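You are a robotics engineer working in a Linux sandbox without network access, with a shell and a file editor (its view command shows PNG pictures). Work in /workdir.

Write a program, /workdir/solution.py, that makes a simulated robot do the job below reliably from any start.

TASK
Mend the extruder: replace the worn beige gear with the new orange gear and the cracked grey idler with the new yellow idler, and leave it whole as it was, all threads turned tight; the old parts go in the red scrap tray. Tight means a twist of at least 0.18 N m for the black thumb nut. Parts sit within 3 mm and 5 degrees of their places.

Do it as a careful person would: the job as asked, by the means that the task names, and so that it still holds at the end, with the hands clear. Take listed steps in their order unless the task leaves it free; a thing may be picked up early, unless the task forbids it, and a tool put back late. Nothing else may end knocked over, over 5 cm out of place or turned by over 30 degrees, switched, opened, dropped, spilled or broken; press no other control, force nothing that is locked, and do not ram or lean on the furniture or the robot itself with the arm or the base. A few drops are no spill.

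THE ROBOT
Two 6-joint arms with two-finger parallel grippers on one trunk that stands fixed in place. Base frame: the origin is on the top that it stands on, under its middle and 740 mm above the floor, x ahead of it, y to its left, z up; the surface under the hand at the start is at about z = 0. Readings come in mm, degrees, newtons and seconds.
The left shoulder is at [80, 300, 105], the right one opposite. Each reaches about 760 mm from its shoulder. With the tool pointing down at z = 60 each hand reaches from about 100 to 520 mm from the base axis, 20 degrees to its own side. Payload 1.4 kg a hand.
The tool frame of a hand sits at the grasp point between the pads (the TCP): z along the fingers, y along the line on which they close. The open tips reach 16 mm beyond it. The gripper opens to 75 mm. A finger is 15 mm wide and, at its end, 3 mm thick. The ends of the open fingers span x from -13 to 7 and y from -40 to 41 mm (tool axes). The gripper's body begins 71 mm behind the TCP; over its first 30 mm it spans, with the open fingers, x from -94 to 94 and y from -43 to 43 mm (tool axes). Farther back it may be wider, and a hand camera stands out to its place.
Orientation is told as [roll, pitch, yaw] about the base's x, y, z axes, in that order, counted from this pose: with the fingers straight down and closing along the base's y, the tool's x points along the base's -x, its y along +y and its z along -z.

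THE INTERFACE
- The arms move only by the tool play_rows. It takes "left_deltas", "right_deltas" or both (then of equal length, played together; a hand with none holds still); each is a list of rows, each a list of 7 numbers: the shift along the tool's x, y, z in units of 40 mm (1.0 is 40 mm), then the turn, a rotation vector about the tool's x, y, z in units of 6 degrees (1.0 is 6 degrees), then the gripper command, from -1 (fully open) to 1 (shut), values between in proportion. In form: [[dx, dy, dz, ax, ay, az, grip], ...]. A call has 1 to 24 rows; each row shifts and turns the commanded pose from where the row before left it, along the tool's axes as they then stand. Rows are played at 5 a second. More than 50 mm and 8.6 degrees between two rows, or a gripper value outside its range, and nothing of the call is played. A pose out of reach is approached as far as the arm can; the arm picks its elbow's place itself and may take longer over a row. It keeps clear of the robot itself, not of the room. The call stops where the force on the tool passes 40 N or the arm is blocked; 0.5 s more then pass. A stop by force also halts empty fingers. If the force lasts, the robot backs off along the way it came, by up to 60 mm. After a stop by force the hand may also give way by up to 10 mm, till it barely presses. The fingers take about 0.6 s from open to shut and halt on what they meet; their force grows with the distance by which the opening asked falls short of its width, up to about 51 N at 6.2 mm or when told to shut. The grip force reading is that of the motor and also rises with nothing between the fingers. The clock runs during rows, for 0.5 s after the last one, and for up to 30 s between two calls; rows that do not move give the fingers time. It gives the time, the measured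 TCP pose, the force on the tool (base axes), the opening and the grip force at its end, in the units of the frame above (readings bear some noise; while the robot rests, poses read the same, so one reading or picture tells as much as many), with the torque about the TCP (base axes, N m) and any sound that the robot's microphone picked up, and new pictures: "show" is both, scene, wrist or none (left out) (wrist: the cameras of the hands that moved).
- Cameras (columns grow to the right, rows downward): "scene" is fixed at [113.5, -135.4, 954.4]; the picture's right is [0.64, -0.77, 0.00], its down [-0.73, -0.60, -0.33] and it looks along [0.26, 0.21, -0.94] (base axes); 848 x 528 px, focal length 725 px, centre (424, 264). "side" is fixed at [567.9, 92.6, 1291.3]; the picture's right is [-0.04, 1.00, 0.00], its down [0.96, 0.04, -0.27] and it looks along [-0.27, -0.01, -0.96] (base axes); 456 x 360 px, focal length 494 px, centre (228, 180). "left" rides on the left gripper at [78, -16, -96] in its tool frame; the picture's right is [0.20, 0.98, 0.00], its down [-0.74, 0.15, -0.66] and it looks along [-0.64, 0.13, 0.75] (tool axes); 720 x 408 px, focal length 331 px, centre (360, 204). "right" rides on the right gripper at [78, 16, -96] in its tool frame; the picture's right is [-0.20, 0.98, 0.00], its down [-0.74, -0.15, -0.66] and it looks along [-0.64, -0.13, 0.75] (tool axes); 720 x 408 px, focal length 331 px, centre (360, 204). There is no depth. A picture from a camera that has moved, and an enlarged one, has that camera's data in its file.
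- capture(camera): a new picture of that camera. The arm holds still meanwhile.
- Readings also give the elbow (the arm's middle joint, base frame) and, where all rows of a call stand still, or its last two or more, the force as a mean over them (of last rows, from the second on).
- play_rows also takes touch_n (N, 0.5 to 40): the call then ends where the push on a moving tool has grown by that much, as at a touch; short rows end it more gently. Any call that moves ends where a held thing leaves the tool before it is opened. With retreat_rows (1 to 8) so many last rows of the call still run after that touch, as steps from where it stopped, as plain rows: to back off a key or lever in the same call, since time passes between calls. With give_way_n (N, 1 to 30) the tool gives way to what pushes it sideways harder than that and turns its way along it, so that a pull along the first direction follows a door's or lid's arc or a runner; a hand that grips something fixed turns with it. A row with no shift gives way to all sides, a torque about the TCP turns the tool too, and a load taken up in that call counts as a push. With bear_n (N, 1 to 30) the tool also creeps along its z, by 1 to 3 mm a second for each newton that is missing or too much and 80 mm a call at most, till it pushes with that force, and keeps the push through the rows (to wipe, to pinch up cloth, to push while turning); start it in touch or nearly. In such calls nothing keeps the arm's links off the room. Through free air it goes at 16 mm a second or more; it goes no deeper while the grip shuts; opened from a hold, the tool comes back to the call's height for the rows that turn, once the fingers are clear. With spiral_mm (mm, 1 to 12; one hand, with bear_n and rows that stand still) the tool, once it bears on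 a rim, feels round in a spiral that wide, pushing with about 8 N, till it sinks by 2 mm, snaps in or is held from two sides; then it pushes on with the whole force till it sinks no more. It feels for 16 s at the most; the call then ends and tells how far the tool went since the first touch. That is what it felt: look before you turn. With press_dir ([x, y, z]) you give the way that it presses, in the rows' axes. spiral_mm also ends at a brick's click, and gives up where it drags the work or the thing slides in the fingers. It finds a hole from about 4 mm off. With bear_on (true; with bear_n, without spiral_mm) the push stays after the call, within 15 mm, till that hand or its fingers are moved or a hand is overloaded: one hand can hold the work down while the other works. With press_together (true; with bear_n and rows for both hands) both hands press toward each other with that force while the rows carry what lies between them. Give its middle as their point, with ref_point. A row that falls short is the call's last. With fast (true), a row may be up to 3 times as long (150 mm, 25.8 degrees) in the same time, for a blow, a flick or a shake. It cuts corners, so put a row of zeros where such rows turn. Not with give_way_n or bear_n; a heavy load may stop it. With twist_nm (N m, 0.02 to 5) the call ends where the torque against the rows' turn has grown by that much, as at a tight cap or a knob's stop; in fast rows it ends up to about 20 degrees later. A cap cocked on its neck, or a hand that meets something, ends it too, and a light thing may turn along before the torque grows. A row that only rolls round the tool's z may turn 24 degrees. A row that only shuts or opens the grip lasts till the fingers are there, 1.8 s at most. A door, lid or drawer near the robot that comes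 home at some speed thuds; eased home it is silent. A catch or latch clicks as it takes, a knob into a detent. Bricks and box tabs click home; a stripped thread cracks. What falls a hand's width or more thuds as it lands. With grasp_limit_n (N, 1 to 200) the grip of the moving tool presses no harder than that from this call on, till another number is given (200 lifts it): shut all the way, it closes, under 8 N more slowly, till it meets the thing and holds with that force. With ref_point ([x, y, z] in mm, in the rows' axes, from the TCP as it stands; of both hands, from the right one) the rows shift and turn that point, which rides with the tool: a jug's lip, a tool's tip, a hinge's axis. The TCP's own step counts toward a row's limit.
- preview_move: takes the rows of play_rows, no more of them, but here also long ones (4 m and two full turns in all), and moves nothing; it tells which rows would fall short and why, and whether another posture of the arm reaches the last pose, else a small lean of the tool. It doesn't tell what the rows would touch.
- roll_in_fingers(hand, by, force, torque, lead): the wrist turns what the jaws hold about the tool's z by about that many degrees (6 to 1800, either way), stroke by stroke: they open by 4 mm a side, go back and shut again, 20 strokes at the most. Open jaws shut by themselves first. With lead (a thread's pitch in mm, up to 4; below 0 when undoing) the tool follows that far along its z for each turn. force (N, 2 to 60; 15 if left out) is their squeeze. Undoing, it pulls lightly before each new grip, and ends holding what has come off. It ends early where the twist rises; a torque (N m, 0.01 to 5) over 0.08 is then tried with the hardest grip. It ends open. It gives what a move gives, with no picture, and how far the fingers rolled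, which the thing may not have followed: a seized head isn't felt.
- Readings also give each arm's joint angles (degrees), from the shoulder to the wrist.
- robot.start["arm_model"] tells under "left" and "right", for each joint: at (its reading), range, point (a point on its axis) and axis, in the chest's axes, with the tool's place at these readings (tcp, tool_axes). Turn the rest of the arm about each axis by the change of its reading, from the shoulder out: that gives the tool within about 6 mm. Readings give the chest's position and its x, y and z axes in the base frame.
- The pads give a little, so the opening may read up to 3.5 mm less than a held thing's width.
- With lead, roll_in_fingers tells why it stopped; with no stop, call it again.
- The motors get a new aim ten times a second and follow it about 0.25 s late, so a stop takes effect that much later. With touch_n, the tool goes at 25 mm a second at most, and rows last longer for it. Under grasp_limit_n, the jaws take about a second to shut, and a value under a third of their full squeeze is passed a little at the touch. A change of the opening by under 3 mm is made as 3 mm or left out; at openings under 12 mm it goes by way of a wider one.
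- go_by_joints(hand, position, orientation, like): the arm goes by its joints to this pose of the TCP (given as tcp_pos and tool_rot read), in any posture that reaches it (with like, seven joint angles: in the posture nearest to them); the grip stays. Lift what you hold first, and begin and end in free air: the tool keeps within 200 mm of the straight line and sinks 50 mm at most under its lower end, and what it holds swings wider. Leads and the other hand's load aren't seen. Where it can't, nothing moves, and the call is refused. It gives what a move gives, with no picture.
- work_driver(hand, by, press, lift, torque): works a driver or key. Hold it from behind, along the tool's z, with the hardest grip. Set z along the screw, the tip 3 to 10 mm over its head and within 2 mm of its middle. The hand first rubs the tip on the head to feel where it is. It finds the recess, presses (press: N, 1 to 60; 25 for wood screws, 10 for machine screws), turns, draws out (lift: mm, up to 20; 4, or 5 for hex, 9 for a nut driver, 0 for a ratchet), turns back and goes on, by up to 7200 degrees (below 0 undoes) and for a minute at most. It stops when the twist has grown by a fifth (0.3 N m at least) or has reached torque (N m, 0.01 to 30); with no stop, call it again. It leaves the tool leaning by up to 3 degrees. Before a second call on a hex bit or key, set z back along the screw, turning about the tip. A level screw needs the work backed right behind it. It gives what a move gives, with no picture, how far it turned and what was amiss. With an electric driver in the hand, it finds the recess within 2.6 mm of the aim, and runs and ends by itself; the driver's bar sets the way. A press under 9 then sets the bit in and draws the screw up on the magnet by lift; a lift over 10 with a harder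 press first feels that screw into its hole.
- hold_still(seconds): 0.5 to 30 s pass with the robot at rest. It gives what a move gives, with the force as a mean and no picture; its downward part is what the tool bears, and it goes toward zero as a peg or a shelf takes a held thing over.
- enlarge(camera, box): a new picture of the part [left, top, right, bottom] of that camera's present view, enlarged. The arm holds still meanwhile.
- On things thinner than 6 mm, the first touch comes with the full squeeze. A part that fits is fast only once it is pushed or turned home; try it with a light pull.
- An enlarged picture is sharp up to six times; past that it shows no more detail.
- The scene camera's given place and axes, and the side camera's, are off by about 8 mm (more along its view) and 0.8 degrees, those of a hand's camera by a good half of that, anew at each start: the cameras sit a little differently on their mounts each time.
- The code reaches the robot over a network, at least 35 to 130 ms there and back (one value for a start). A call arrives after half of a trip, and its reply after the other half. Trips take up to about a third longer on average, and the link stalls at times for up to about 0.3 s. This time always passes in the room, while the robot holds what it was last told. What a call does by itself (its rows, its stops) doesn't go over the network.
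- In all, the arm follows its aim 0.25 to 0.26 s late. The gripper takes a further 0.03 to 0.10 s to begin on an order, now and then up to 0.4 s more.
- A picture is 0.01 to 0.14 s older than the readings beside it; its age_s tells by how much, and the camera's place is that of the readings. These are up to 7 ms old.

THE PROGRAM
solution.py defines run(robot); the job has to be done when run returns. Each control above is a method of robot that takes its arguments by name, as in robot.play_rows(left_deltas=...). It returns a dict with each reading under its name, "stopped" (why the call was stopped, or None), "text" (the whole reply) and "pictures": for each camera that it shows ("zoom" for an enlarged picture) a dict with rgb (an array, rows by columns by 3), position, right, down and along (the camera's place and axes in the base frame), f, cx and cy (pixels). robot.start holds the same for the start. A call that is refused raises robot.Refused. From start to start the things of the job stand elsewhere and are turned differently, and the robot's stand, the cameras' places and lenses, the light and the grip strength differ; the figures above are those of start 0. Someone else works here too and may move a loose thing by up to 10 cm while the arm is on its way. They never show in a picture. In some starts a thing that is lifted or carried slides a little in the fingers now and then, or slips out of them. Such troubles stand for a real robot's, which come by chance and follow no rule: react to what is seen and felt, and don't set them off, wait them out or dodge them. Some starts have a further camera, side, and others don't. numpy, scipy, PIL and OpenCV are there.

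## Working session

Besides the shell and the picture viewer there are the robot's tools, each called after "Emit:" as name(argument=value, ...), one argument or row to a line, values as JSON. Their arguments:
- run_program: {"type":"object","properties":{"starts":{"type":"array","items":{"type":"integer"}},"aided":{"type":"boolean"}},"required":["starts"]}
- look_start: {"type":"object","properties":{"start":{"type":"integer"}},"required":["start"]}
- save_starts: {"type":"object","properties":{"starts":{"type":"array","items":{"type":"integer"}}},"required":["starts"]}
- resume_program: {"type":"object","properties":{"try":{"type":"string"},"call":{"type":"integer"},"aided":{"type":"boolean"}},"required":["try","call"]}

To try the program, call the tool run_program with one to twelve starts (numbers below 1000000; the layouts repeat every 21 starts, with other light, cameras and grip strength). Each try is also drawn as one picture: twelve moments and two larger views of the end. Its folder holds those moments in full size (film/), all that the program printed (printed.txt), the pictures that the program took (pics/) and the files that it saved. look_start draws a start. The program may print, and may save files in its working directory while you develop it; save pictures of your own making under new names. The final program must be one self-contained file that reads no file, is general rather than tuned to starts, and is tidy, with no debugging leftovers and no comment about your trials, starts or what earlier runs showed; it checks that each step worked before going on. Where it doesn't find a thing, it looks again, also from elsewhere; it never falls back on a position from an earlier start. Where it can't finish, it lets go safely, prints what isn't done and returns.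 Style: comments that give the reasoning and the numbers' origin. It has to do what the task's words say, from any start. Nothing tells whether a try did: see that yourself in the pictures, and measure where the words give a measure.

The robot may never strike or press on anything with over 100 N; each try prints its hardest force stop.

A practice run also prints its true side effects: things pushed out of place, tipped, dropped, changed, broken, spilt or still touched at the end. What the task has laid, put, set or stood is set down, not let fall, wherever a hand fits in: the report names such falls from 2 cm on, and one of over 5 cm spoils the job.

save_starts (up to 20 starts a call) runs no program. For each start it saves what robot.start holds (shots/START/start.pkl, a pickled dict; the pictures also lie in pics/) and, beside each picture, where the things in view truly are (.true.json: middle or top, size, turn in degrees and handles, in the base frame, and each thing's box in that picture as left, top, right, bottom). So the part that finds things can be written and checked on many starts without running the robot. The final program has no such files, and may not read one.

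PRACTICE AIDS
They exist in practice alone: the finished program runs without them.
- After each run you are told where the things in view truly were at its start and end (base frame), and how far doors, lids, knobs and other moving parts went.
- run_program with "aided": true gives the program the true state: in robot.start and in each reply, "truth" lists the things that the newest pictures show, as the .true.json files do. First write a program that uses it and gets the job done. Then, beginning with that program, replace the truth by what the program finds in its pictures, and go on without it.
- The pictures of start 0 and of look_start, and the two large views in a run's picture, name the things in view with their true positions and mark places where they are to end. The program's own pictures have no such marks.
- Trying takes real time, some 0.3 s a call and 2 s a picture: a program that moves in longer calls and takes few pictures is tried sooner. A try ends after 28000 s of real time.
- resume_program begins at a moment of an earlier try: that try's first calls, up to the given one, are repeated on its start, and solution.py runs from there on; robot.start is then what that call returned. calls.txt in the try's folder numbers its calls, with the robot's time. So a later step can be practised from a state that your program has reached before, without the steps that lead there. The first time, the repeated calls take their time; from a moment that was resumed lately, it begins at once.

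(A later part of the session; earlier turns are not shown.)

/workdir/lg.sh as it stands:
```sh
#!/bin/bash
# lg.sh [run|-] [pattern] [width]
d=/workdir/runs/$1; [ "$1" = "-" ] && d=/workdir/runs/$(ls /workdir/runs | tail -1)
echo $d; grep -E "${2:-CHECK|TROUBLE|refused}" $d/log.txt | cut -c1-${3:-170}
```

```bash
cd /workdir; for r in $(ls runs | tail -2); do ./lg.sh $r "CHECK|TROUBLE|refused|not bare" 130; done
```

```text
/workdir/runs/021_start1
CHECKPOINT call 35 t 56.60 stack ['old gear', 'old idler', 'cover', 'thumb nut'] held None real 38.56
CHECKPOINT call 115 t 216.90 stack ['old gear', 'old idler', 'cover'] held thumb nut real 183.19
CHECKPOINT call 126 t 239.80 stack ['old gear', 'old idler', 'cover'] held None real 206.61
CHECKPOINT call 141 t 261.40 stack ['old gear', 'old idler'] held cover real 222.25
CHECKPOINT call 150 t 279.40 stack ['old gear', 'old idler'] held None real 238.71
CHECKPOINT call 165 t 302.10 stack ['old gear'] held old idler real 255.43
CHECKPOINT call 178 t 322.30 stack ['old gear'] held None real 274.45
CHECKPOINT call 193 t 346.10 stack [] held old gear real 290.09
CHECKPOINT call 206 t 366.30 stack [] held None real 306.46
CHECKPOINT call 231 t 402.10 stack [] held new gear real 327.80
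CHECKPOINT call 254 t 434.80 stack ['new gear'] held None real 354.13
CHECKPOINT call 278 t 473.00 stack ['new gear'] held new idler real 375.02
CHECKPOINT call 309 t 520.50 stack ['new gear', 'new idler'] held None real 416.49
CHECKPOINT call 335 t 557.20 stack ['new gear', 'new idler'] held cover real 436.31
CHECKPOINT call 350 t 577.40 stack ['new gear', 'new idler', 'cover'] held None real 451.59
TROUBLE the thumb nut is not where it was
CHECKPOINT call 365 t 596.40 stack ['new gear', 'new idler', 'cover'] held None real 460.18
TROUBLE the thumb nut is not where it was
CHECKPOINT call 382 t 616.70 stack ['new gear', 'new idler', 'cover'] held None real 469.57
TROUBLE the thumb nut is not where it was
CHECKPOINT call 399 t 636.40 stack ['new gear', 'new idler', 'cover'] held None real 478.56
TROUBLE the thumb nut is not where it was
CHECKPOINT call 416 t 656.10 stack ['new gear', 'new idler', 'cover'] held None real 487.84
TROUBLE the thumb nut is not where it was
/workdir/runs/021_start2
CHECKPOINT call 35 t 56.30 stack ['old gear', 'old idler', 'cover', 'thumb nut'] held None real 38.47
CHECKPOINT call 115 t 216.90 stack ['old gear', 'old idler', 'cover'] held thumb nut real 176.40
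CHECKPOINT call 126 t 239.90 stack ['old gear', 'old idler', 'cover'] held None real 198.10
CHECKPOINT call 141 t 261.20 stack ['old gear', 'old idler'] held cover real 213.35
CHECKPOINT call 150 t 277.60 stack ['old gear', 'old idler'] held None real 227.52
CHECKPOINT call 165 t 300.50 stack ['old gear'] held old idler real 244.44
CHECKPOINT call 177 t 320.50 stack ['old gear'] held None real 262.86
CHECKPOINT call 193 t 345.90 stack [] held old gear real 278.56
CHECKPOINT call 206 t 366.70 stack [] held None real 295.39
CHECKPOINT call 231 t 404.20 stack [] held new gear real 317.03
CHECKPOINT call 253 t 434.50 stack ['new gear'] held None real 345.87
TROUBLE the arm was stopped (out of reach)
CHECKPOINT call 264 t 454.00 stack ['new gear'] held None real 354.94
TROUBLE the arm was stopped (out of reach)
CHECKPOINT call 275 t 474.80 stack ['new gear'] held None real 364.97
TROUBLE the arm was stopped (out of reach)
CHECKPOINT call 286 t 495.60 stack ['new gear'] held None real 374.97
TROUBLE the arm was stopped (out of reach)
CHECKPOINT call 297 t 516.60 stack ['new gear'] held None real 384.55
TROUBLE the arm was stopped (out of reach)
```

```bash
cd /workdir; awk '/CHECKPOINT call 350/,/CHECKPOINT call 365/' runs/021_start1/log.txt | grep -v "play" | cut -c1-170; echo; awk '/CHECKPOINT call 253/,/CHECKPOINT call 264/' runs/021_start2/log.txt | cut -c1-420
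```

```text
CHECKPOINT call 350 t 577.40 stack ['new gear', 'new idler', 'cover'] held None real 451.59
  resync [-0.33 -0.45  0.97 -0.33 -0.35 -0.58] None 
LOOK 46 t 587.00 tcp [177.23  70.39 132.42]
  fit 46 thumb nut q 1.00 n 97 match 1.00 area 1330 [-0.62 -1.37 -1.55 -2.06 -0.24  0.5 ]
down on thumb nut 0.91 [178.54  72.42   2.45] [0.5  2.08]
  resync [-0.38 -0.41  1.   -0.52 -0.78 -0.61] None 
  miss [-0.52  0.75 -2.91 -0.38 -0.06 -0.09]
LOOK 47 t 596.40 tcp [178.73  73.29  49.36]
  fit 47 thumb nut q 0.75 n 194 match 0.48 area 2447 [ 0.9  -1.03  0.67  2.2   1.43  0.  ]
TROUBLE the thumb nut is not where it was
CHECKPOINT call 365 t 596.40 stack ['new gear', 'new idler', 'cover'] held None real 460.18

CHECKPOINT call 253 t 434.50 stack ['new gear'] held None real 345.87
  play 5 [-0.07  1.42  0.53 -0.3  -0.43 -0.25] [1.4, 0.9, -4.2] -0.03 34.50 None 
  resync [-0.17  1.33  0.41 -0.22 -0.45 -0.26] None 
  play 11 [ 0.37  0.34 -0.64 -0.39  0.34 -0.92] [1.6, -2.2, 2.6] -0.06 34.50 None 
  play 1 [ 0.37  0.34 -0.64 -0.37  0.32 -0.63] [1.8, -3.4, 2.8] -0.08 34.50 None 
  play 2 [-0.01  0.44 -0.69 -0.32  0.31 -0.61] [2.3, -3.5, 2.2] -0.05 74.50 None 
  play 10 [-0.55 -0.73 -0.73  0.53 -0.56 -0.6 ] [1.2, 1.1, 2.9] -0.04 74.50 None 
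LOOK 32 t 445.20 tcp [188.   204.08 135.34]
  fit 32 new idler q 0.94 n 221 match 0.95 area 3000 [-0.86 -0.5  -4.98  0.09  3.86  3.32]
  fit 32 new idler q 0.73 n 237 match 0.92 area 2953 [ 2.04  0.21 -5.66  0.3  -4.5   3.16]
  fit 32 new idler q 0.73 n 237 match 0.92 area 2953 [ -0.6   -0.59  -5.47  -0.12  -3.96 -11.67]
  fit 32 new idler q 0.94 n 221 match 0.95 area 3000 [ -1.51   0.09  -4.92   0.57   3.59 -11.6 ]
down on new idler 0.84 [181.61 196.13  -0.89] [108.4    3.63]
  play 3 [-0.48 -0.32  0.75 -0.44 -0.47 -0.63] [-1.8, 2.4, -3.7] -0.04 74.50 None 
  resync [-0.34 -0.36  0.78  0.33 -0.46 -0.59] None 
  play 22 [-0.33  0.17 -0.57 -0.49 -0.02  0.56] [1.9, -0.8, 2.5] 0.09 74.50 None 
  play 7 [-0.32  0.04 -6.91  7.02  0.47  0.04] [0.8, -0.9, 1.8] 0.03 74.50 None left hand out of reach, approached as far as the arm can: row 5 (row 5: the arm would meet the robot's body; short by 13.0 mm and 0.0 degrees)
TROUBLE the arm was stopped (out of reach)
CHECKPOINT call 264 t 454.00 stack ['new gear'] held None real 354.94
```

```bash
cd /workdir && wc -l src/*.py && cat src/job.py
```

```text
  240 src/arm.py
  261 src/bench.py
   58 src/dbg.py
   18 src/exp.py
   66 src/geo.py
    6 src/head.py
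  606 src/job.py
   70 src/parts.py
  186 src/see.py
  123 src/shapes.py
 1634 total
from bench import *  # DEV


# ------------------------------------------------------------------------------------------------
# Handling: finding, taking, laying down and fitting one part
# ------------------------------------------------------------------------------------------------

# Joints 2 to 6 for looking round, with the camera 320 mm up; the others show what the first hides.
SURVEYS = [(-20, 100, 85, 105, -60), (-10, 90, 85, 105, -75), (-30, 110, 85, 105, -60)]
HOVER = 25.0   # over a grasp, the fingertips are then at least 12 mm above the part
SLACK = 16.0   # the fingers open this much wider than the part
CAMERA_BODY = box(BLACK, (60, 97), (-36, 4), (-116, -76), step=20).edges[:, 0]


class Handler:
    def __init__(self, robot):
        self.robot, self.arm = robot, Arm(robot)
        self.bench = Bench(robot, self.arm)
        self.surveys = 0

    # --- choosing poses

    def clearance(self, T, opening, but):
        """The least gap between the hand at T and what stands on the bench, other than the part `but`."""
        bench = self.bench
        hand = apply(T, np.r_[hand_shape(opening).points[::5], CAMERA_BODY])
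        # The leaflets lean back by 27 degrees; 20 are counted on.
        gaps = [bench.from_map(bench.leaflets, hand - np.outer(hand[:, 2], 0.36 * X)) - 5,
                np.linalg.norm(hand[:, :2], axis=1) - 65,                            # the robot's mast
                np.linalg.norm((hand - self.arm.chain.base)[:, :2], axis=1) - 50]    # the arm's foot
        things = [(bench.assembly(), bench.extruder), (TRAY_WALLS, bench.tray.pose)]
        things += [(part.shape, part.pose) for part in bench.parts if part is not but]
        gaps += [shape.distance(apply(inv(at), hand)) for shape, at in things if at is not None]
        return min(gap.min() for gap in gaps)

    def strain(self, T, opening, but=None):
        """A cost for being near the joints' limits or near other things; inf where it can't be done."""
        arm = self.arm
        margin = min(arm.chain.margin(arm.joints_for(raised(T, h))) for h in (0, np.clip(125 - T[2, 3], 0, HOVER)))
        if margin < 2:
            return np.inf
        gap = 20 if opening is None else self.clearance(T, min(opening, OPEN), but)
        return np.inf if gap < -3 else max(0, 8 - margin) + max(0, 12 - gap) * 0.7

    def cheapest(self, options, but=None):
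        """Of options (cost, tool pose, opening or None, ...), the one of least cost and strain, or None."""
        best, least = None, np.inf
        for option in sorted(options, key=lambda o: o[0]):
            if option[0] >= least:
                break
            total = option[0] + self.strain(option[1], option[2], but)
            if total < least:
                best, least = option, total
        return best

    def seat_for(self, part, in_hand):
        """The pose in the extruder in which the arm can seat a part held like this, or None."""
        # A round part may be turned, a gear by whole teeth.
        seats = [part.seat @ spin(k * TOOTH) for k in ((0, 8, -8, 17) if part.is_round else (0,))]
        choice = self.cheapest([(k, self.bench.extruder @ seat @ inv(in_hand), None, seat) for k, seat in enumerate(seats)])
        return choice and choice[3]

    def over_stud(self, tips, wrist):
        """The tool on the stud's axis, with the fingertips at that height and the last joint near that angle."""
        extruder = self.bench.extruder
        bearing = np.degrees(np.arctan2(*(extruder[:3, 3] - self.arm.chain.base)[1::-1]))
        return extruder @ grasp(0, tips, bearing + wrist - yaw_of(extruder))

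    # --- finding things

    def survey(self):
        arm, posture = self.arm, SURVEYS[self.surveys % len(SURVEYS)]
        self.surveys += 1
        arm.swing(np.array([arm.aim[0], *posture]))
        if not arm.holding:
            arm.set_opening(3)   # shut, the fingers hide least
        looks = []
        for bearing in np.linspace(-75, 75, 6) * (1 if arm.aim[0] < 0 else -1):
            arm.play([np.array([bearing, *posture])], rest=2)
            looks.append(self.bench.look())
        return looks

    def best_sight(self, looks, part):
        QUIET[0] = True  # DEV
        score, look, fit = max(((s, look, fit) for look in looks for s, fit in [self.bench.detect(look, part)]),
                               key=lambda found: found[0])
        QUIET[0] = False  # DEV
        say('sight', part and part.name, score, fit and fit.pose[:3, 3], fit and np.r_[yaw_of(fit.pose), tilt_of(fit.pose)])  # DEV
        return (look, fit) if score > 0.4 else (None, None)

    def take_stock(self):
        """Finds the extruder, the tray and the spares, and calibrates the camera and the arm."""
        arm, bench = self.arm, self.bench
        arm.play([np.array([0, 0, 85, 84, 90, 0])])   # back from the leaflet, which may stand close
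        arm.set_opening(OPEN)
        for bearing in (0, -30, 30):
            arm.play([np.array([bearing, *SURVEYS[0]])], rest=2)
            if bench.calibrate_camera():
                break
        looks = []
        for _ in SURVEYS:
            looks += self.survey()
            look, fit = self.best_sight(looks, None)
            if fit:
                break
        else:
            raise Trouble('the extruder was not found')
        bench.learn(look, fit)
        for other in looks:
            if other is not look:
                bench.see_extruder(other, (8, 8, 8, 2, 2, 2))
        bench.draw_map(looks)
        # Near sights with the wrist turned different ways tell the joints' errors apart.
        arm.set_opening(OPEN)
        for wrist in (80, 0, -80):
            T = self.over_stud(115, wrist)
            if self.strain(T, OPEN) < np.inf:
                arm.travel(T)
                arm.settle(T)
                bench.see_extruder(bench.look(), (8, 8, 8, 2, 2, 2))
        bench.draw_map(looks)
        for part in (bench.tray, bench.new_gear, bench.new_idler):
            fit = self.best_sight(looks, part)[1]
            part.pose = fit and fit.pose

    def look_down_on(self, spot):
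        """A look from straight over a spot of the table, with all that is held well above everything."""
        arm, options = self.arm, []
        for yaw in range(0, 360, 30):
            q = arm.reach(pose(spot * [1, 1, 0]) @ grasp(0, 130 if arm.holding else 118, yaw))
            q[3] = min(q[3], arm.chain.high[3] - 4)
            options.append((abs(q[5] - arm.aim[5]) / 90, arm.tool_at(q), OPEN))
        choice = self.cheapest(options)
        if choice is None:
            return None
        arm.travel(choice[1])
        if not arm.holding:
            arm.set_opening(OPEN)
        arm.settle(choice[1])
        return self.bench.look()

    def find(self, part):
        """A loose thing may have been moved since it was seen; if it isn't near, the bench is searched."""
        for searches_left in range(len(SURVEYS), -1, -1):
            if part.pose is not None:
                middle = apply(part.pose, part.shape.middle)
                look = self.look_down_on(middle)
                score, fit = self.bench.detect(look, part, middle) if look else (0, None)
                say('down on', part.name, score, fit and fit.pose[:3, 3], fit and np.r_[yaw_of(fit.pose), tilt_of(fit.pose)])  # DEV
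                part.pose = fit.pose if score > 0.4 else None
            if part.pose is not None:
                return
            if searches_left:
                fit = self.best_sight(self.survey(), part)[1]
                part.pose = fit and fit.pose
        raise Trouble(f'the {part.name} was not found')

    def inspect(self, part):
        """A close look at a part's seat: the extruder's pose, and the part's (None if it isn't there)."""
        bench = self.bench
        look = bench.look(apply(bench.extruder @ part.seat, part.shape.points))
        extruder = bench.see_extruder(look)
        if extruder is None:
            raise Trouble('the extruder does not look as it should')
        found = bench.see_seated(look, part, extruder)
        say('  seated', part.name, found is not None and nudge_between(extruder @ part.seat, found))  # DEV
        return extruder, found

    # --- taking a part

    def hover_over_seated(self, part):
        """Over a part on the extruder. Gives the tool's pose for the grasp, the grasp and its width."""
        arm, bench = self.arm, self.bench
        seat = bench.extruder @ part.seat
        choice = self.cheapest([(cost, seat @ G, None, G, width) for G, width, cost in part.grasps])
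        if choice is None:
            raise Trouble(f'the {part.name} is out of reach')
        _, T, _, G, width = choice
        arm.travel(raised(T, HOVER))
        arm.set_opening(width + SLACK)
        arm.settle_within(raised(T, HOVER), 2.5)
        extruder, found = self.inspect(part)
        if found is None:
            bench.stack.remove(part)
            raise Trouble(f'the {part.name} is not on its seat')
        if part is bench.old_gear:   # turned like this one, the new gear will mesh with the pinion
            bench.new_gear.seat = part.seat @ spin(yaw_of(inv(extruder @ part.seat) @ found))
        return raised(extruder @ part.seat @ G, max((found - extruder @ part.seat)[2, 3], 0)), G, width

    def hover_over_loose(self, part, to_seat):
        arm, bench = self.arm, self.bench
        self.find(part)
        options = []
        for G, width, cost in part.grasps:
            if to_seat and self.seat_for(part, inv(G)) is None:
                cost += 5   # it would have to be laid down and taken anew
            for yaw in range(0, 360, 15) if part.is_round else (0,):
                T = part.pose @ spin(yaw) @ G
                away = abs((yaw_of(T @ inv(arm.tool)) + 180) % 360 - 180)
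                options.append((cost + part.is_round * away / 90, T, width + SLACK, G, width))
        choice = self.cheapest(options, part)
        if choice is None:
            raise Trouble(f'there is no room to grasp the {part.name}')
        _, T, _, G, width = choice
        back = pose((0, 0, -HOVER))
        arm.travel(T @ back)
        arm.set_opening(width + SLACK)
        for _ in range(4):
            arm.settle_within(T @ back, 1.5, 3)
            look = bench.look(apply(T @ inv(G), part.shape.points))
            fit = bench.fit(look, part, T @ inv(G), [4, 4, 4, 4, 4, 0.01 if part.is_round else 4])
            if fit.quality < 0.45 or fit.match < 0.6:
                raise Trouble(f'the {part.name} is not where it was')
            part.pose = fit.pose if tilt_of(fit.pose) > 5 else levelled(fit.pose)
            T, before = part.pose @ G, T
            if np.abs(nudge_between(before, T)).max() < 3:
                break
        return T, G, width

    def take(self, part, to_seat=False):
        arm = self.arm
        seated = part in self.bench.stack
        T, G, width = self.hover_over_seated(part) if seated else self.hover_over_loose(part, to_seat)
        arm.settle(T @ pose((0, 0, -HOVER)), onward=HOVER * T[:3, 2])
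        short = -nudge_between(T, arm.tool)[2]
        if short > 1.5:
            arm.shift(min(short, 5) * T[:3, 2])
        say('  grasp miss', short, nudge_between(T, arm.tool))  # DEV
        arm.set_opening(0)
        say('  width', arm.opening)  # DEV
        if not width - 5 < arm.opening < width + 3:
            raise Trouble(f'the fingers did not close on the {part.name}')
        self.lift(part, G)

    def lift(self, part, G):
        arm, bench = self.arm, self.bench
        arm.holding, bench.held, bench.in_hand = True, part, inv(G)
        if part in bench.stack:
            bench.stack.remove(part)
            part.pose = bench.extruder @ part.seat
            arm.shift((part.entry + 8) * Z, 3)
        else:
            arm.shift(25 * Z)
        arm.rise()
        part.pose = None
        self.check_hold(self.look_at_held())

    def look_at_held(self):
        return self.bench.look(apply(self.arm.tool @ self.bench.in_hand, self.bench.held.shape.points))

    def check_hold(self, look):
        """How the part sits in the fingers. They centre and square it, but it can slide and swivel between them."""
        bench, part = self.bench, self.bench.held
        across = np.abs(bench.in_hand[1, :3])
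        tool, best = self.arm.tool_at(look.q), None
        for widen in (1, 2.5):
            spread = np.r_[widen * (4 - 3.2 * across), widen * (1.2 + 5 * across)]
            spread[5] *= 0.001 if part.is_round else 1
            fit = bench.fit(look, part, tool @ bench.in_hand, spread)
            best = fit if best is None or fit.quality > best.quality else best
            if best.quality > 0.55:
                break
        if best.quality > 0.4:
            bench.in_hand = inv(tool) @ best.pose
        say('  in hand', part.name, best.quality, bench.in_hand[:3, 3], turn_of(bench.in_hand @ part.grasps[0][0]))  # DEV
        return best.quality > 0.4

    # --- laying a part down

    def let_go(self):
        arm = self.arm
        arm.holding, self.bench.held = False, None
        arm.set_opening(arm.opening + SLACK)
        arm.shift(-HOVER * arm.tool[:3, 2])

    def set_down(self, T):
        """Lowers the held part till it stands, with the tool near T, and lets go."""
        arm, bench, part = self.arm, self.bench, self.bench.held
        arm.travel(raised(T, 8))
        arm.settle(raised(T, 8), onward=-10 * Z)
        for _ in range(4):
            # Friction alone keeps the tool up to 5 mm over its aim; more shows that the part stands.
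            behind = (arm.tool - arm.tool_at(arm.aim - arm.lag))[2, 3]
            say('  set down', behind, arm.tool[2, 3] - T[2, 3])  # DEV
            if behind > 5.5:
                break
            arm.shift(-4 * Z, 2)
        arm.shift(max(behind - 2, 0) * Z)
        part.pose = levelled(arm.tool @ bench.in_hand)
        self.let_go()

    def free_spot(self):
        """The tool's pose for laying the held part on bare mat, turned so that it can be taken up for its seat."""
        arm, bench, part = self.arm, self.bench, self.bench.held
        cells = np.argwhere(bench.room[::2, ::2] > part.radius + 12) * 2
        spots = np.c_[cells * bench.CELL + bench.CORNER, np.zeros(len(cells))]
        room = bench.room[tuple(cells.T)]
        for other in bench.parts:
            if other.pose is not None:
                gap = np.linalg.norm((spots - apply(other.pose, other.shape.middle))[:, :2], axis=1) - other.radius
                room = np.minimum(room, gap)
        # Best are spots near the extruder, at the arm's middle reach, with 35 mm to spare all round.
        costs = (np.linalg.norm(spots - bench.extruder[:3, 3], axis=1) / 100
                 + np.abs(np.linalg.norm(spots - arm.chain.base, axis=1) - 260) / 60
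                 + np.maximum(part.radius + 35 - room, 0) / 8)
        options = []
        for k in [k for k in np.argsort(costs) if room[k] > part.radius + 12][:40]:
            for yaw in range(-180, 180, 30):
                lying = pose(spots[k]) @ spin(yaw_of(bench.extruder) + yaw) @ pose(-part.shape.middle * [1, 1, 0])
                options.append((costs[k] + abs(yaw) / 90, lying @ inv(bench.in_hand), arm.opening + SLACK, spots[k]))
        choice = self.cheapest(options, part)
        if choice is None:
            raise Trouble(f'there is no room to lay the {part.name} down')
        say('aside', part.name, choice[0], choice[3])  # DEV
        return choice[1], choice[3]

    def lay_aside(self):
        arm, bench = self.arm, self.bench
        for _ in range(3):
            T, spot = self.free_spot()
            arm.travel(raised(T, arm.TRAVEL_HEIGHT - T[2, 3]))
            if bench.is_bare(bench.look(), spot, bench.held.radius + 5):
                break
            say('  not bare')  # DEV
            bench.draw_map(self.survey())   # something was put there meanwhile
        self.set_down(T)

    def scrap(self):
        """Into the tray: the idler at its far end, the gear at its near end."""
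        arm, bench, part = self.arm, self.bench, self.bench.held
        self.find(bench.tray)
        tray = levelled(bench.tray.pose)
        tray[2, 3] = 0
        bench.tray.pose = tray = tray @ spin(180 * (tray[:3, 0] @ (tray[:3, 3] - arm.chain.base) < 0))
        things = [(TRAY_WALLS, tray)] + [(p.shape, p.pose) for p in bench.parts if p.pose is not None]
        options = []
        for x, y in np.ndindex(13, 3):
            spot = np.array([8 * x - 48, 8 * y - 8, TRAY_FLOOR])
            for yaw in range(-180, 180, 30):
                lying = tray @ pose(spot) @ spin(yaw) @ pose(-part.shape.middle * [1, 1, 0])
                points = apply(lying, part.shape.points[::4])
                gap = min(shape.distance(apply(inv(at), points)).min() for shape, at in things)
                cost = abs(spot[0] - (-48 if part.is_round else 30)) / 10 + abs(yaw) / 120 + max(10 - gap, 0) / 2
                options.append((cost, lying @ inv(bench.in_hand), arm.opening + SLACK))
        choice = self.cheapest(options, part)
        if choice is None:
            raise Trouble(f'the {part.name} can not be brought into the tray')
        self.set_down(choice[1])
        fit = bench.fit(bench.look(apply(part.pose, part.shape.points)), part, part.pose, [3, 3, 3, 2, 2, 3])
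        if fit.quality > 0.3:
            part.pose = fit.pose
        say('  scrapped', fit.quality, apply(inv(tray) @ part.pose, part.shape.middle))  # DEV

    # --- fitting a part

    def line_up(self, seat, height):
        """Hovers with the held part over its seat till the camera shows them in line. Gives the tool's pose when seated."""
        arm, bench = self.arm, self.bench
        T = bench.extruder @ seat @ inv(bench.in_hand)
        arm.travel(raised(T, height))
        for slack in (1.5, 0.6, 0.6, 0.6, 0.9):
            arm.settle_within(raised(T, height), slack)
            look = self.look_at_held()
            extruder = bench.see_extruder(look, (2, 2, 2, 0.6, 0.6, 0.6)) if self.check_hold(look) else None
            if extruder is None:
                raise Trouble(f'the {bench.held.name} can not be lined up with its seat')
            T = extruder @ seat @ inv(bench.in_hand)
            if arm.is_at(raised(T, height), 0.8):
                break
        return T

    def push_down(self, T, height, end):
        """Lowers the tool from that height over T till it is held up by about 8 N. Gives the height left."""
        arm = self.arm
        while True:
            step = np.clip(height - end + 9, 4, 8)
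            arm.shift(-step * Z, 2)
            height -= step
            left = arm.tool[2, 3] - T[2, 3]
            say('  push', height, left, nudge_between(T, arm.tool), arm.reply['left_force'])  # DEV
            if left - height > 9 or height < end - 12:
                return left, left - height

    def put_on(self, seat, end=0.0):
        """Brings the held part down over the stud or the pins, to `end` mm over its seat."""
        arm, part = self.arm, self.bench.held
        # A gear that stands on the pinion's teeth is tried a third of a tooth either way.
        for turn in (0, 0, 1, -1, 0, 1, -1):
            T = self.line_up(seat @ spin(turn * TOOTH / 3 if part.toothed else 0), part.entry + 6)
            left, pressed = self.push_down(T, part.entry + 6, end)
            if left < end + 2.5:
                arm.shift((pressed - 3) * Z)
                return
            arm.shift((pressed + part.entry + 8 - left) * Z, 3)
        raise Trouble(f'the {part.name} does not go on')

    def install(self, seat):
        bench, part = self.bench, self.bench.held
        self.put_on(seat)
        self.let_go()
        bench.stack.append(part)
        extruder, found = self.inspect(part)
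        if found is None or (found - extruder @ part.seat)[2, 3] > 2:
            part.astray = True
            raise Trouble(f'the {part.name} is not down on its seat')


# ------------------------------------------------------------------------------------------------
# The job
# ------------------------------------------------------------------------------------------------

class Job(Handler):
    STROKE = 220.0     # the wrist can turn through 236 degrees
    PITCH = 1.0        # the stud is an M6
    THREAD = 5.5       # how high over its seat the nut stands where the thread begins
    NUT_TIPS = 93.0    # the fingertips then hold 8 mm of the nut's rim and pass 5 mm over the cover
    TIGHT = 0.5        # N m as read. The wrist's friction is about 0.1 of it, which leaves twice the 0.18 asked for

    def __init__(self, robot):
        super().__init__(robot)
        self.stocked = self.tight = False

    # --- the nut

    def tips(self):
        return apply(inv(self.bench.extruder) @ self.arm.tool, 16 * Z)[2]

    def nut_height(self, wrist):
        """Goes over the stud and sees how high the nut stands over its seat."""
        arm, bench = self.arm, self.bench
        T = self.over_stud(self.NUT_TIPS + HOVER, wrist)
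        if np.abs(nudge_between(T, arm.tool)).max() > 20:
            arm.travel(T)
        arm.set_opening(44)
        arm.settle_within(T, 2.5)
        extruder, found = self.inspect(bench.nut)
        if found is None:
            bench.stack.remove(bench.nut)
            raise Trouble('the thumb nut is not on the stud')
        return (found - extruder @ bench.nut.seat)[2, 3]

    def grip_nut(self, height, wrist):
        """Takes the nut from 12 mm higher up, where the hand can turn freely."""
        arm = self.arm
        arm.renew_aim()
        tips = self.NUT_TIPS + 0.7 * max(height, 0)
        arm.settle(self.over_stud(tips + 12, wrist), onward=-12 * Z)
        if self.tips() < self.NUT_TIPS - 2:
            arm.shift(6 * Z, 2)
        say('  at nut', height, nudge_between(self.over_stud(tips, wrist), arm.tool))  # DEV
        arm.set_opening(0)
        if not 21 < arm.opening < 28:
            raise Trouble('the fingers did not close on the thumb nut')
        return tips

    def unscrew(self):
        """Stroke by stroke, each with a pull of about 8 N to feel whether the nut has come off."""
        arm, half = self.arm, self.STROKE / 2
        self.tight = False
        height = self.nut_height(-half)
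        while height < self.THREAD + 3:
            tips = self.grip_nut(height, -half)
            arm.roll(self.STROKE)
            height += self.PITCH * self.STROKE / 360
            before = self.tips()
            arm.play([arm.reach(self.over_stud(tips + h, half)) for h in (2, 5, 8, 12)])
            say('  pull', height, before, self.tips(), arm.reply['left_force'], arm.opening)  # DEV
            if self.tips() - before > 1.8:
                arm.shift(6 * Z, 2)
                if self.tips() - before > 6:
                    return self.lift(self.bench.nut, grasp(0, 3, -90))
            arm.set_opening(44)
            arm.roll(-self.STROKE, 22)
        raise Trouble('the thumb nut does not come off')

    def start_nut(self):
        """Sets the nut on the stud and gives it its first stroke, under a light push so that the thread takes."""
        arm, bench = self.arm, self.bench
        held = inv(bench.extruder) @ self.over_stud(0, self.STROKE / 2) @ bench.in_hand
        self.put_on(bench.nut.seat @ spin(yaw_of(held)), self.THREAD)
        arm.shift(-4 * Z)
        arm.roll(-self.STROKE)
        self.let_go()
        bench.stack.append(bench.nut)

    def screw_down(self):
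        """Stroke by stroke till the twist rises, then on in steps of 3 degrees, each worth 0.05 N m."""
        arm, half = self.arm, self.STROKE / 2
        height = self.nut_height(half)
        for _ in range(int((max(height, 0) + 2) / self.PITCH * 360 / self.STROKE) + 1):
            self.grip_nut(height, half)
            start = arm.aim[5]
            if arm.roll(-self.STROKE, 10, twist_nm=0.2):
                # The pads rock over the nut's ridges, so the twist may dip for some steps.
                for _ in range(min(15, int((arm.aim[5] - arm.chain.low[5] - 4) / 3))):
                    arm.roll(-3, 1.5)
                    say('  wind', arm.q[5], arm.reply['left_ft_torque'][2], self.tips(), arm.opening)  # DEV
                    if arm.reply['left_ft_torque'][2] > self.TIGHT:
                        return self.check_tight()
            turned = start - arm.aim[5]
            height -= self.PITCH * turned / 360
            arm.set_opening(44)
            arm.shift(11 * Z)
            arm.roll(turned, 22)
        raise Trouble('the thumb nut does not get tight')

    def check_tight(self):
        """The twist counts if the fingers had the nut alone and it is down on the cover."""
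        arm = self.arm
        on_nut = 21 < arm.opening < 28 and self.tips() > self.NUT_TIPS - 4
        arm.roll(3)   # takes the wind-up out of the wrist
        arm.set_opening(44)
        arm.shift(HOVER * Z)
        height = self.nut_height(np.clip(arm.aim[5], -100, 100))
        if height > 2:
            self.bench.nut.astray = True
            raise Trouble('the thumb nut has jammed on the thread')
        self.tight = on_nut

    # --- what comes next

    def in_tray(self, part):
        tray = self.bench.tray.pose
        if tray is None or part.pose is None:
            return False
        return (np.abs(apply(inv(tray) @ part.pose, part.shape.middle)) < [70, 36, 35]).all()

    def left_to_do(self):
        bench = self.bench
        jobs = [f'the {part.name} is not in the scrap tray' for part in bench.old if not self.in_tray(part)]
        jobs += [f'the {part.name} is not fitted' for k, part in enumerate(bench.whole)
                 if bench.stack[:k + 1] != bench.whole[:k + 1] or part.astray]
        return jobs + ['the thumb nut is not tight'] * (not self.tight)

    def step(self):
        """Does the one thing that comes next as matters stand."""
        bench = self.bench
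        stack, held = bench.stack, bench.held
        in_order = stack == bench.whole[:len(stack)] and not any(part.astray for part in stack)
        wanted = bench.whole[len(stack)] if in_order and len(stack) < len(bench.whole) else None
        unscrapped = [part for part in bench.old if not self.in_tray(part)]
        if not self.stocked:
            self.take_stock()
            self.stocked = True
        elif held in bench.old:
            self.scrap()
        elif held and held is wanted and (seat := self.seat_for(held, bench.in_hand)) is not None:
            self.start_nut() if held is bench.nut else self.install(seat)
        elif held:
            self.lay_aside()
        elif not in_order:
            top = stack[-1]
            self.unscrew() if top is bench.nut else self.take(top)
            top.astray = False
        elif unscrapped:
            self.take(unscrapped[0])
        elif wanted:
            self.take(wanted, to_seat=True)
        else:
            self.screw_down()

    def recover(self):
        """After trouble: the hand goes up, open unless it holds a part."""
        arm, bench = self.arm, self.bench
        if bench.held and not arm.holding:
            bench.held.pose = arm.tool @ bench.in_hand
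            bench.held = None
        if not arm.holding and arm.grip > 0.9:
            arm.set_opening(arm.opening + SLACK)
        arm.rise()

    def mend(self):
        troubles = 0
        for _ in range(60):
            if not self.left_to_do() or troubles > 12:
                break
            try:
                if troubles and self.shaken:
                    self.recover()
                self.shaken = False
                self.step()
            except Trouble as trouble:
                print('Trouble:', trouble)
                say('TROUBLE', trouble)  # DEV
                troubles, self.shaken = troubles + 1, True
                if troubles > MAXT: break  # DEV
            checkpoint(self)  # DEV

    def finish(self):
        """Leaves the hand empty and clear of everything."""
        try:
            self.recover()
            if self.bench.held:
                self.lay_aside()
            self.arm.swing(np.array([self.arm.aim[0], *SURVEYS[0]]))
        except Trouble as trouble:
            print('Trouble:', trouble)


def run(robot):
    job = Job(robot)
    job = restore(job)  # DEV
    job.mend()
    job.finish()
    left = job.left_to_do()
    print('Not done: ' + '; '.join(left) if left else 'Done.')
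```

```bash
cd /workdir && cat src/arm.py
```

```text
from parts import *  # DEV


# ------------------------------------------------------------------------------------------------
# The left arm. All moves are planned in joint angles, where its friction and its errors live.
# ------------------------------------------------------------------------------------------------

class Trouble(Exception):
    """A step didn't come out as it should; it may be tried again."""


class Slipped(Trouble):
    """The part has left the fingers."""


JOINTS = [0, 1, 3, 4, 5, 6]   # the third of the seven angles that are read is always zero
OPEN = 75.0
ROW_UNITS = np.array([40.0, 40, 40, 6, 6, 6])


def tool_reading(reply):
    R = Rotation.from_euler('xyz', reply['left_tool_rot'], degrees=True).as_matrix()
    return pose(reply['left_tcp_pos'], R @ DOWN)


class Chain:
    """Kinematics by the joint axes that the robot tells."""

    def __init__(self, start):
        model, chest = start['arm_model']['left'], np.array(start['chest position'])
        self.at = np.array(model['at'])[JOINTS]
        self.low, self.high = np.array(model['range'])[JOINTS].T
        self.points, self.axes = np.array(model['point'])[JOINTS] + chest, unit(np.array(model['axis'])[JOINTS])
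        self.tool = pose(model['tcp'] + chest, Rotation.from_matrix(np.array(model['tool_axes']).T).as_matrix())
        self.base = self.points[0] * [1, 1, 0]

    def frames(self, q):
        T, points, axes = np.eye(4), [], []
        for p, a, angle in zip(self.points, self.axes, q - self.at):
            points.append(apply(T, p))
            axes.append(T[:3, :3] @ a)
            R = rotvec(a * angle)
            T = T @ pose(p - R @ p, R)
        return T @ self.tool, np.array(points), np.array(axes)

    def fk(self, q):
        return self.frames(q)[0]

    def ik(self, T, q=None):
        if q is None:   # begin with the elbow up and the arm pointing at the place
            bearing = np.degrees(np.arctan2(*(T[:3, 3] - self.base)[1::-1]))
            q = [-bearing, 15, 80, 75, 90, (yaw_of(T @ pose(R=DOWN)) - bearing + 180) % 360 - 180]
        q = np.array(q, float)
        for _ in range(30):
            now, points, axes = self.frames(q)
            miss = np.r_[T[:3, 3] - now[:3, 3], turn_of(T @ inv(now))]
            if np.abs(miss).max() < 0.003:
                q[5] = (q[5] + 180) % 360 - 180
                return q
            J = np.vstack([np.radians(np.cross(axes, now[:3, 3] - points)).T, axes.T])
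            step = np.linalg.solve(J.T @ J + 1e-4 * np.eye(6), J.T @ miss)
            q += step * min(1.0, 20 / np.abs(step).max())
        return None

    def leaning_ik(self, T, q=None):
        """High up or far out the tool can't point straight down; it then leans outward as much as it must."""
        axis = np.cross(unit((T[:3, 3] - self.base) * [1, 1, 0]), Z)
        for lean in range(0, 60, 2):
            found = self.ik(pose(T[:3, 3], rotvec(axis * lean) @ T[:3, :3]), q)
            if found is not None and found[3] < self.high[3] - 1 and found[2] > 20:
                return found
        raise Trouble('a place is out of reach')

    def margin(self, q):
        return -99.0 if q is None else min((q - self.low).min(), (self.high - q).min())


class Arm:
    # Each joint trails its aim by up to a degree. An approach that always turns the joints the same
    # way (that of a descent) and ends slowly leaves the same lag each time, so it can be allowed for.
    BACK = np.array([1.5, 1.5, 2.5, -2.5, 1.5, 1.5])
    FRICTION = np.array([0.5, 0.5, 0.9, 0.6, 0.55, 0.55])
    RAMP = [1, 1, 0.8, 0.6, 0.4, 0.3, 0.2, 0.1, 0]
    TRAVEL_HEIGHT = 155.0   # a held part then passes 25 mm over the extruder's stud

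    def __init__(self, robot):
        self.robot, self.chain = robot, Chain(robot.start)
        self.error = np.zeros(8)   # what the six joints truly differ from their readings, and two sags
        self.lag = np.sign(self.BACK) * self.FRICTION
        self.grip, self.holding = -1.0, False
        self.note(robot.start)
        self.take_aim(self.q)

    def take_aim(self, q):
        """aim: the joint angles last asked for. command: the pose that the robot has summed up from the rows."""
        self.aim, self.command = q.copy(), self.chain.fk(q)

    def note(self, reply):
        self.reply, self.opening = reply, reply['left_gripper_width']
        angles = np.array(reply['left_joint angles'])[JOINTS]
        finer = self.chain.ik(tool_reading(reply), angles)
        self.q = angles if finer is None else finer

    def deviation(self, q, error):
        """Shoulder and elbow sag in proportion to how far out from them the wrist is."""
        points = self.chain.frames(q)[1]
        levers = np.linalg.norm((points[3] - points[1:3])[:, :2], axis=1) / 250 - 0.8
        return error[:6] + np.r_[0, error[6:8] * levers, 0, 0, 0]

    def tool_at(self, q, error=None):
        return self.chain.fk(q + self.deviation(q, self.error if error is None else error))

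    @property
    def tool(self):
        return self.tool_at(self.q)

    def joints_for(self, T, near=None):
        q = self.chain.ik(T, near)
        return None if q is None else q - self.deviation(q, self.error)

    def reach(self, T):
        q = self.chain.leaning_ik(T)
        return q - self.deviation(q, self.error)

    def play(self, aims, rest=1):
        """Runs through the aims, in rows of up to 36 mm and 7.5 degrees, and rests."""
        rows = []
        for aim in aims:
            aim = np.clip(aim, self.chain.low + 1, self.chain.high - 1)
            whole, turns = nudge_between(self.chain.fk(self.aim), self.chain.fk(aim)), aim - self.aim
            count = max(np.linalg.norm(whole[:3]) / 36, np.linalg.norm(whole[3:]) / 7.5,
                        np.abs(turns[:5]).max() / 5, abs(turns[5] - turns[0]) / 7)
            for q in np.linspace(self.aim, aim, int(count) + 2)[1:]:
                # The robot drops a row's finest digits; what is rounded off here goes into the next row.
                step = np.round(nudge_between(self.command, self.chain.fk(q)) / ROW_UNITS * 500) / 500
                rows.append([*step, self.grip])
                self.aim, self.command = q, nudged(self.command, step * ROW_UNITS)
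        self.send(rows + [[0] * 6 + [self.grip]] * rest)

    def roll(self, angle, pace=15.0, **options):
        """Turns about the tool's own axis, anticlockwise as seen from above, by `pace` degrees a row."""
        count = int(np.ceil(abs(angle) / pace))
        turn = round(-angle / count / 6, 3)
        for _ in range(count):
            self.command = self.command @ spin(6 * turn)
            self.aim = self.chain.ik(self.command, self.aim)
        return self.send([[0, 0, 0, 0, 0, turn, self.grip]] * count + [[0] * 6 + [self.grip]], **options)

    def send(self, rows, **options):
        for first in range(0, len(rows), 24):
            try:
                reply = self.robot.play_rows(left_deltas=rows[first:first + 24], **options)
            except self.robot.Refused as refusal:
                self.take_aim(self.q)
                self.renew_aim()
                raise Trouble(f'a move was refused ({refusal})')
            self.note(reply)
            say('  play', len(rows), self.q - self.aim, reply['left_force'], reply['left_ft_torque'][2], self.opening, reply['stopped'], extra(reply))  # DEV
            why = reply['stopped'] or ('out of reach' if 'out of reach' in reply['text'] else '')
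            if why:
                self.take_aim(self.q)   # the robot has set its aim to about where it is
            if self.holding and (self.opening < 6 or 'left the tool' in why):
                self.holding = False
                raise Slipped('it slipped out of the fingers')
            if why and not (options and 'torque' in why):
                raise Trouble(f'the arm was stopped ({why})')
            if why:
                return True
        return False

    def set_opening(self, opening):
        self.grip = float(np.clip(1 - 2 * opening / OPEN, -1, 1))
        self.play([], rest=2)

    def shift(self, shift, step=4.0):
        """Straight on from the present aim."""
        shares = np.linspace(0, 1, int(np.linalg.norm(shift) / step) + 2)[1:]
        self.play([self.chain.leaning_ik(pose(share * shift) @ self.command, self.aim) for share in shares])

    def renew_aim(self):
        """The robot's sum of the rows drifts from this one's; a move to the aim as such sets both equal."""
        q = np.clip(self.aim, self.chain.low + 2, self.chain.high - 2)
        T = self.chain.fk(q)
        angles = Rotation.from_matrix(T[:3, :3] @ DOWN).as_euler('xyz', degrees=True)
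        try:
            self.note(self.robot.go_by_joints(hand='left', position=T[:3, 3].tolist(), orientation=angles.tolist(),
                                              like=np.insert(q, 2, 0).tolist()))
        except self.robot.Refused as e:  # DEV
            say('  resync refused', e)  # DEV
            return  # DEV
        except self.robot.Refused:
            return   # too near something for such a move; the next one makes up for it
        say('  resync', self.q - q, self.reply['stopped'], extra(self.reply))  # DEV
        self.take_aim(q)

    def rise(self):
        """Straight up to the travelling height."""
        height = self.TRAVEL_HEIGHT - self.tool[2, 3]
        if height > 10:
            self.shift(height * Z, 15)
            self.renew_aim()

    def swing(self, q):
        """To joint angles high over the table. A long swing is made with the arm drawn in."""
        self.rise()
        aims = [q]
        if abs(q[0] - self.aim[0]) > 12:
            drawn_in = [[a[0], 5, 85, 85, 90, a[5]] if a[1] > 15 else a for a in (self.aim, q)]
            aims = [np.array(a, float) for a in drawn_in] + aims
        self.play(aims)

    def travel(self, T):
        """To the pose, from straight above."""
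        height = max(self.TRAVEL_HEIGHT - T[2, 3], 0)
        self.swing(self.reach(raised(T, height)))
        steps = np.linspace(height, 0, int(height / 15) + 2)[1:]
        self.play([self.reach(raised(T, h)) + self.lag for h in steps if h > 18])

    def settle_within(self, T, slack, tries=5):
        """Joints stick and slip by chance, so the approach is made again till it comes out close enough."""
        for _ in range(tries):
            self.settle(T)
            if self.is_at(T, slack):
                break

    def is_at(self, T, slack):
        miss = nudge_between(T, self.tool)
        say('  miss', miss)  # DEV
        return np.linalg.norm(miss[:2]) < slack and abs(miss[2]) < 4 and np.abs(miss[3:]).max() < 1.5 * slack

    def settle(self, T, onward=None):
        """The slow approach to a pose from 20 mm higher up. With onward, it runs on by that shift."""
        q = self.reach(T)
        aims = [q + self.lag - share * self.BACK for share in self.RAMP]
        if onward is not None:
            shares = np.linspace(0, 1, int(np.linalg.norm(onward) / 2.5) + 2)[1:]
            aims += [self.reach(pose(share * onward) @ T) + self.lag for share in shares]
        self.play(aims)
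        if onward is None and np.abs(q - self.q).max() < 2:
            self.lag += 0.6 * (q - self.q)
```

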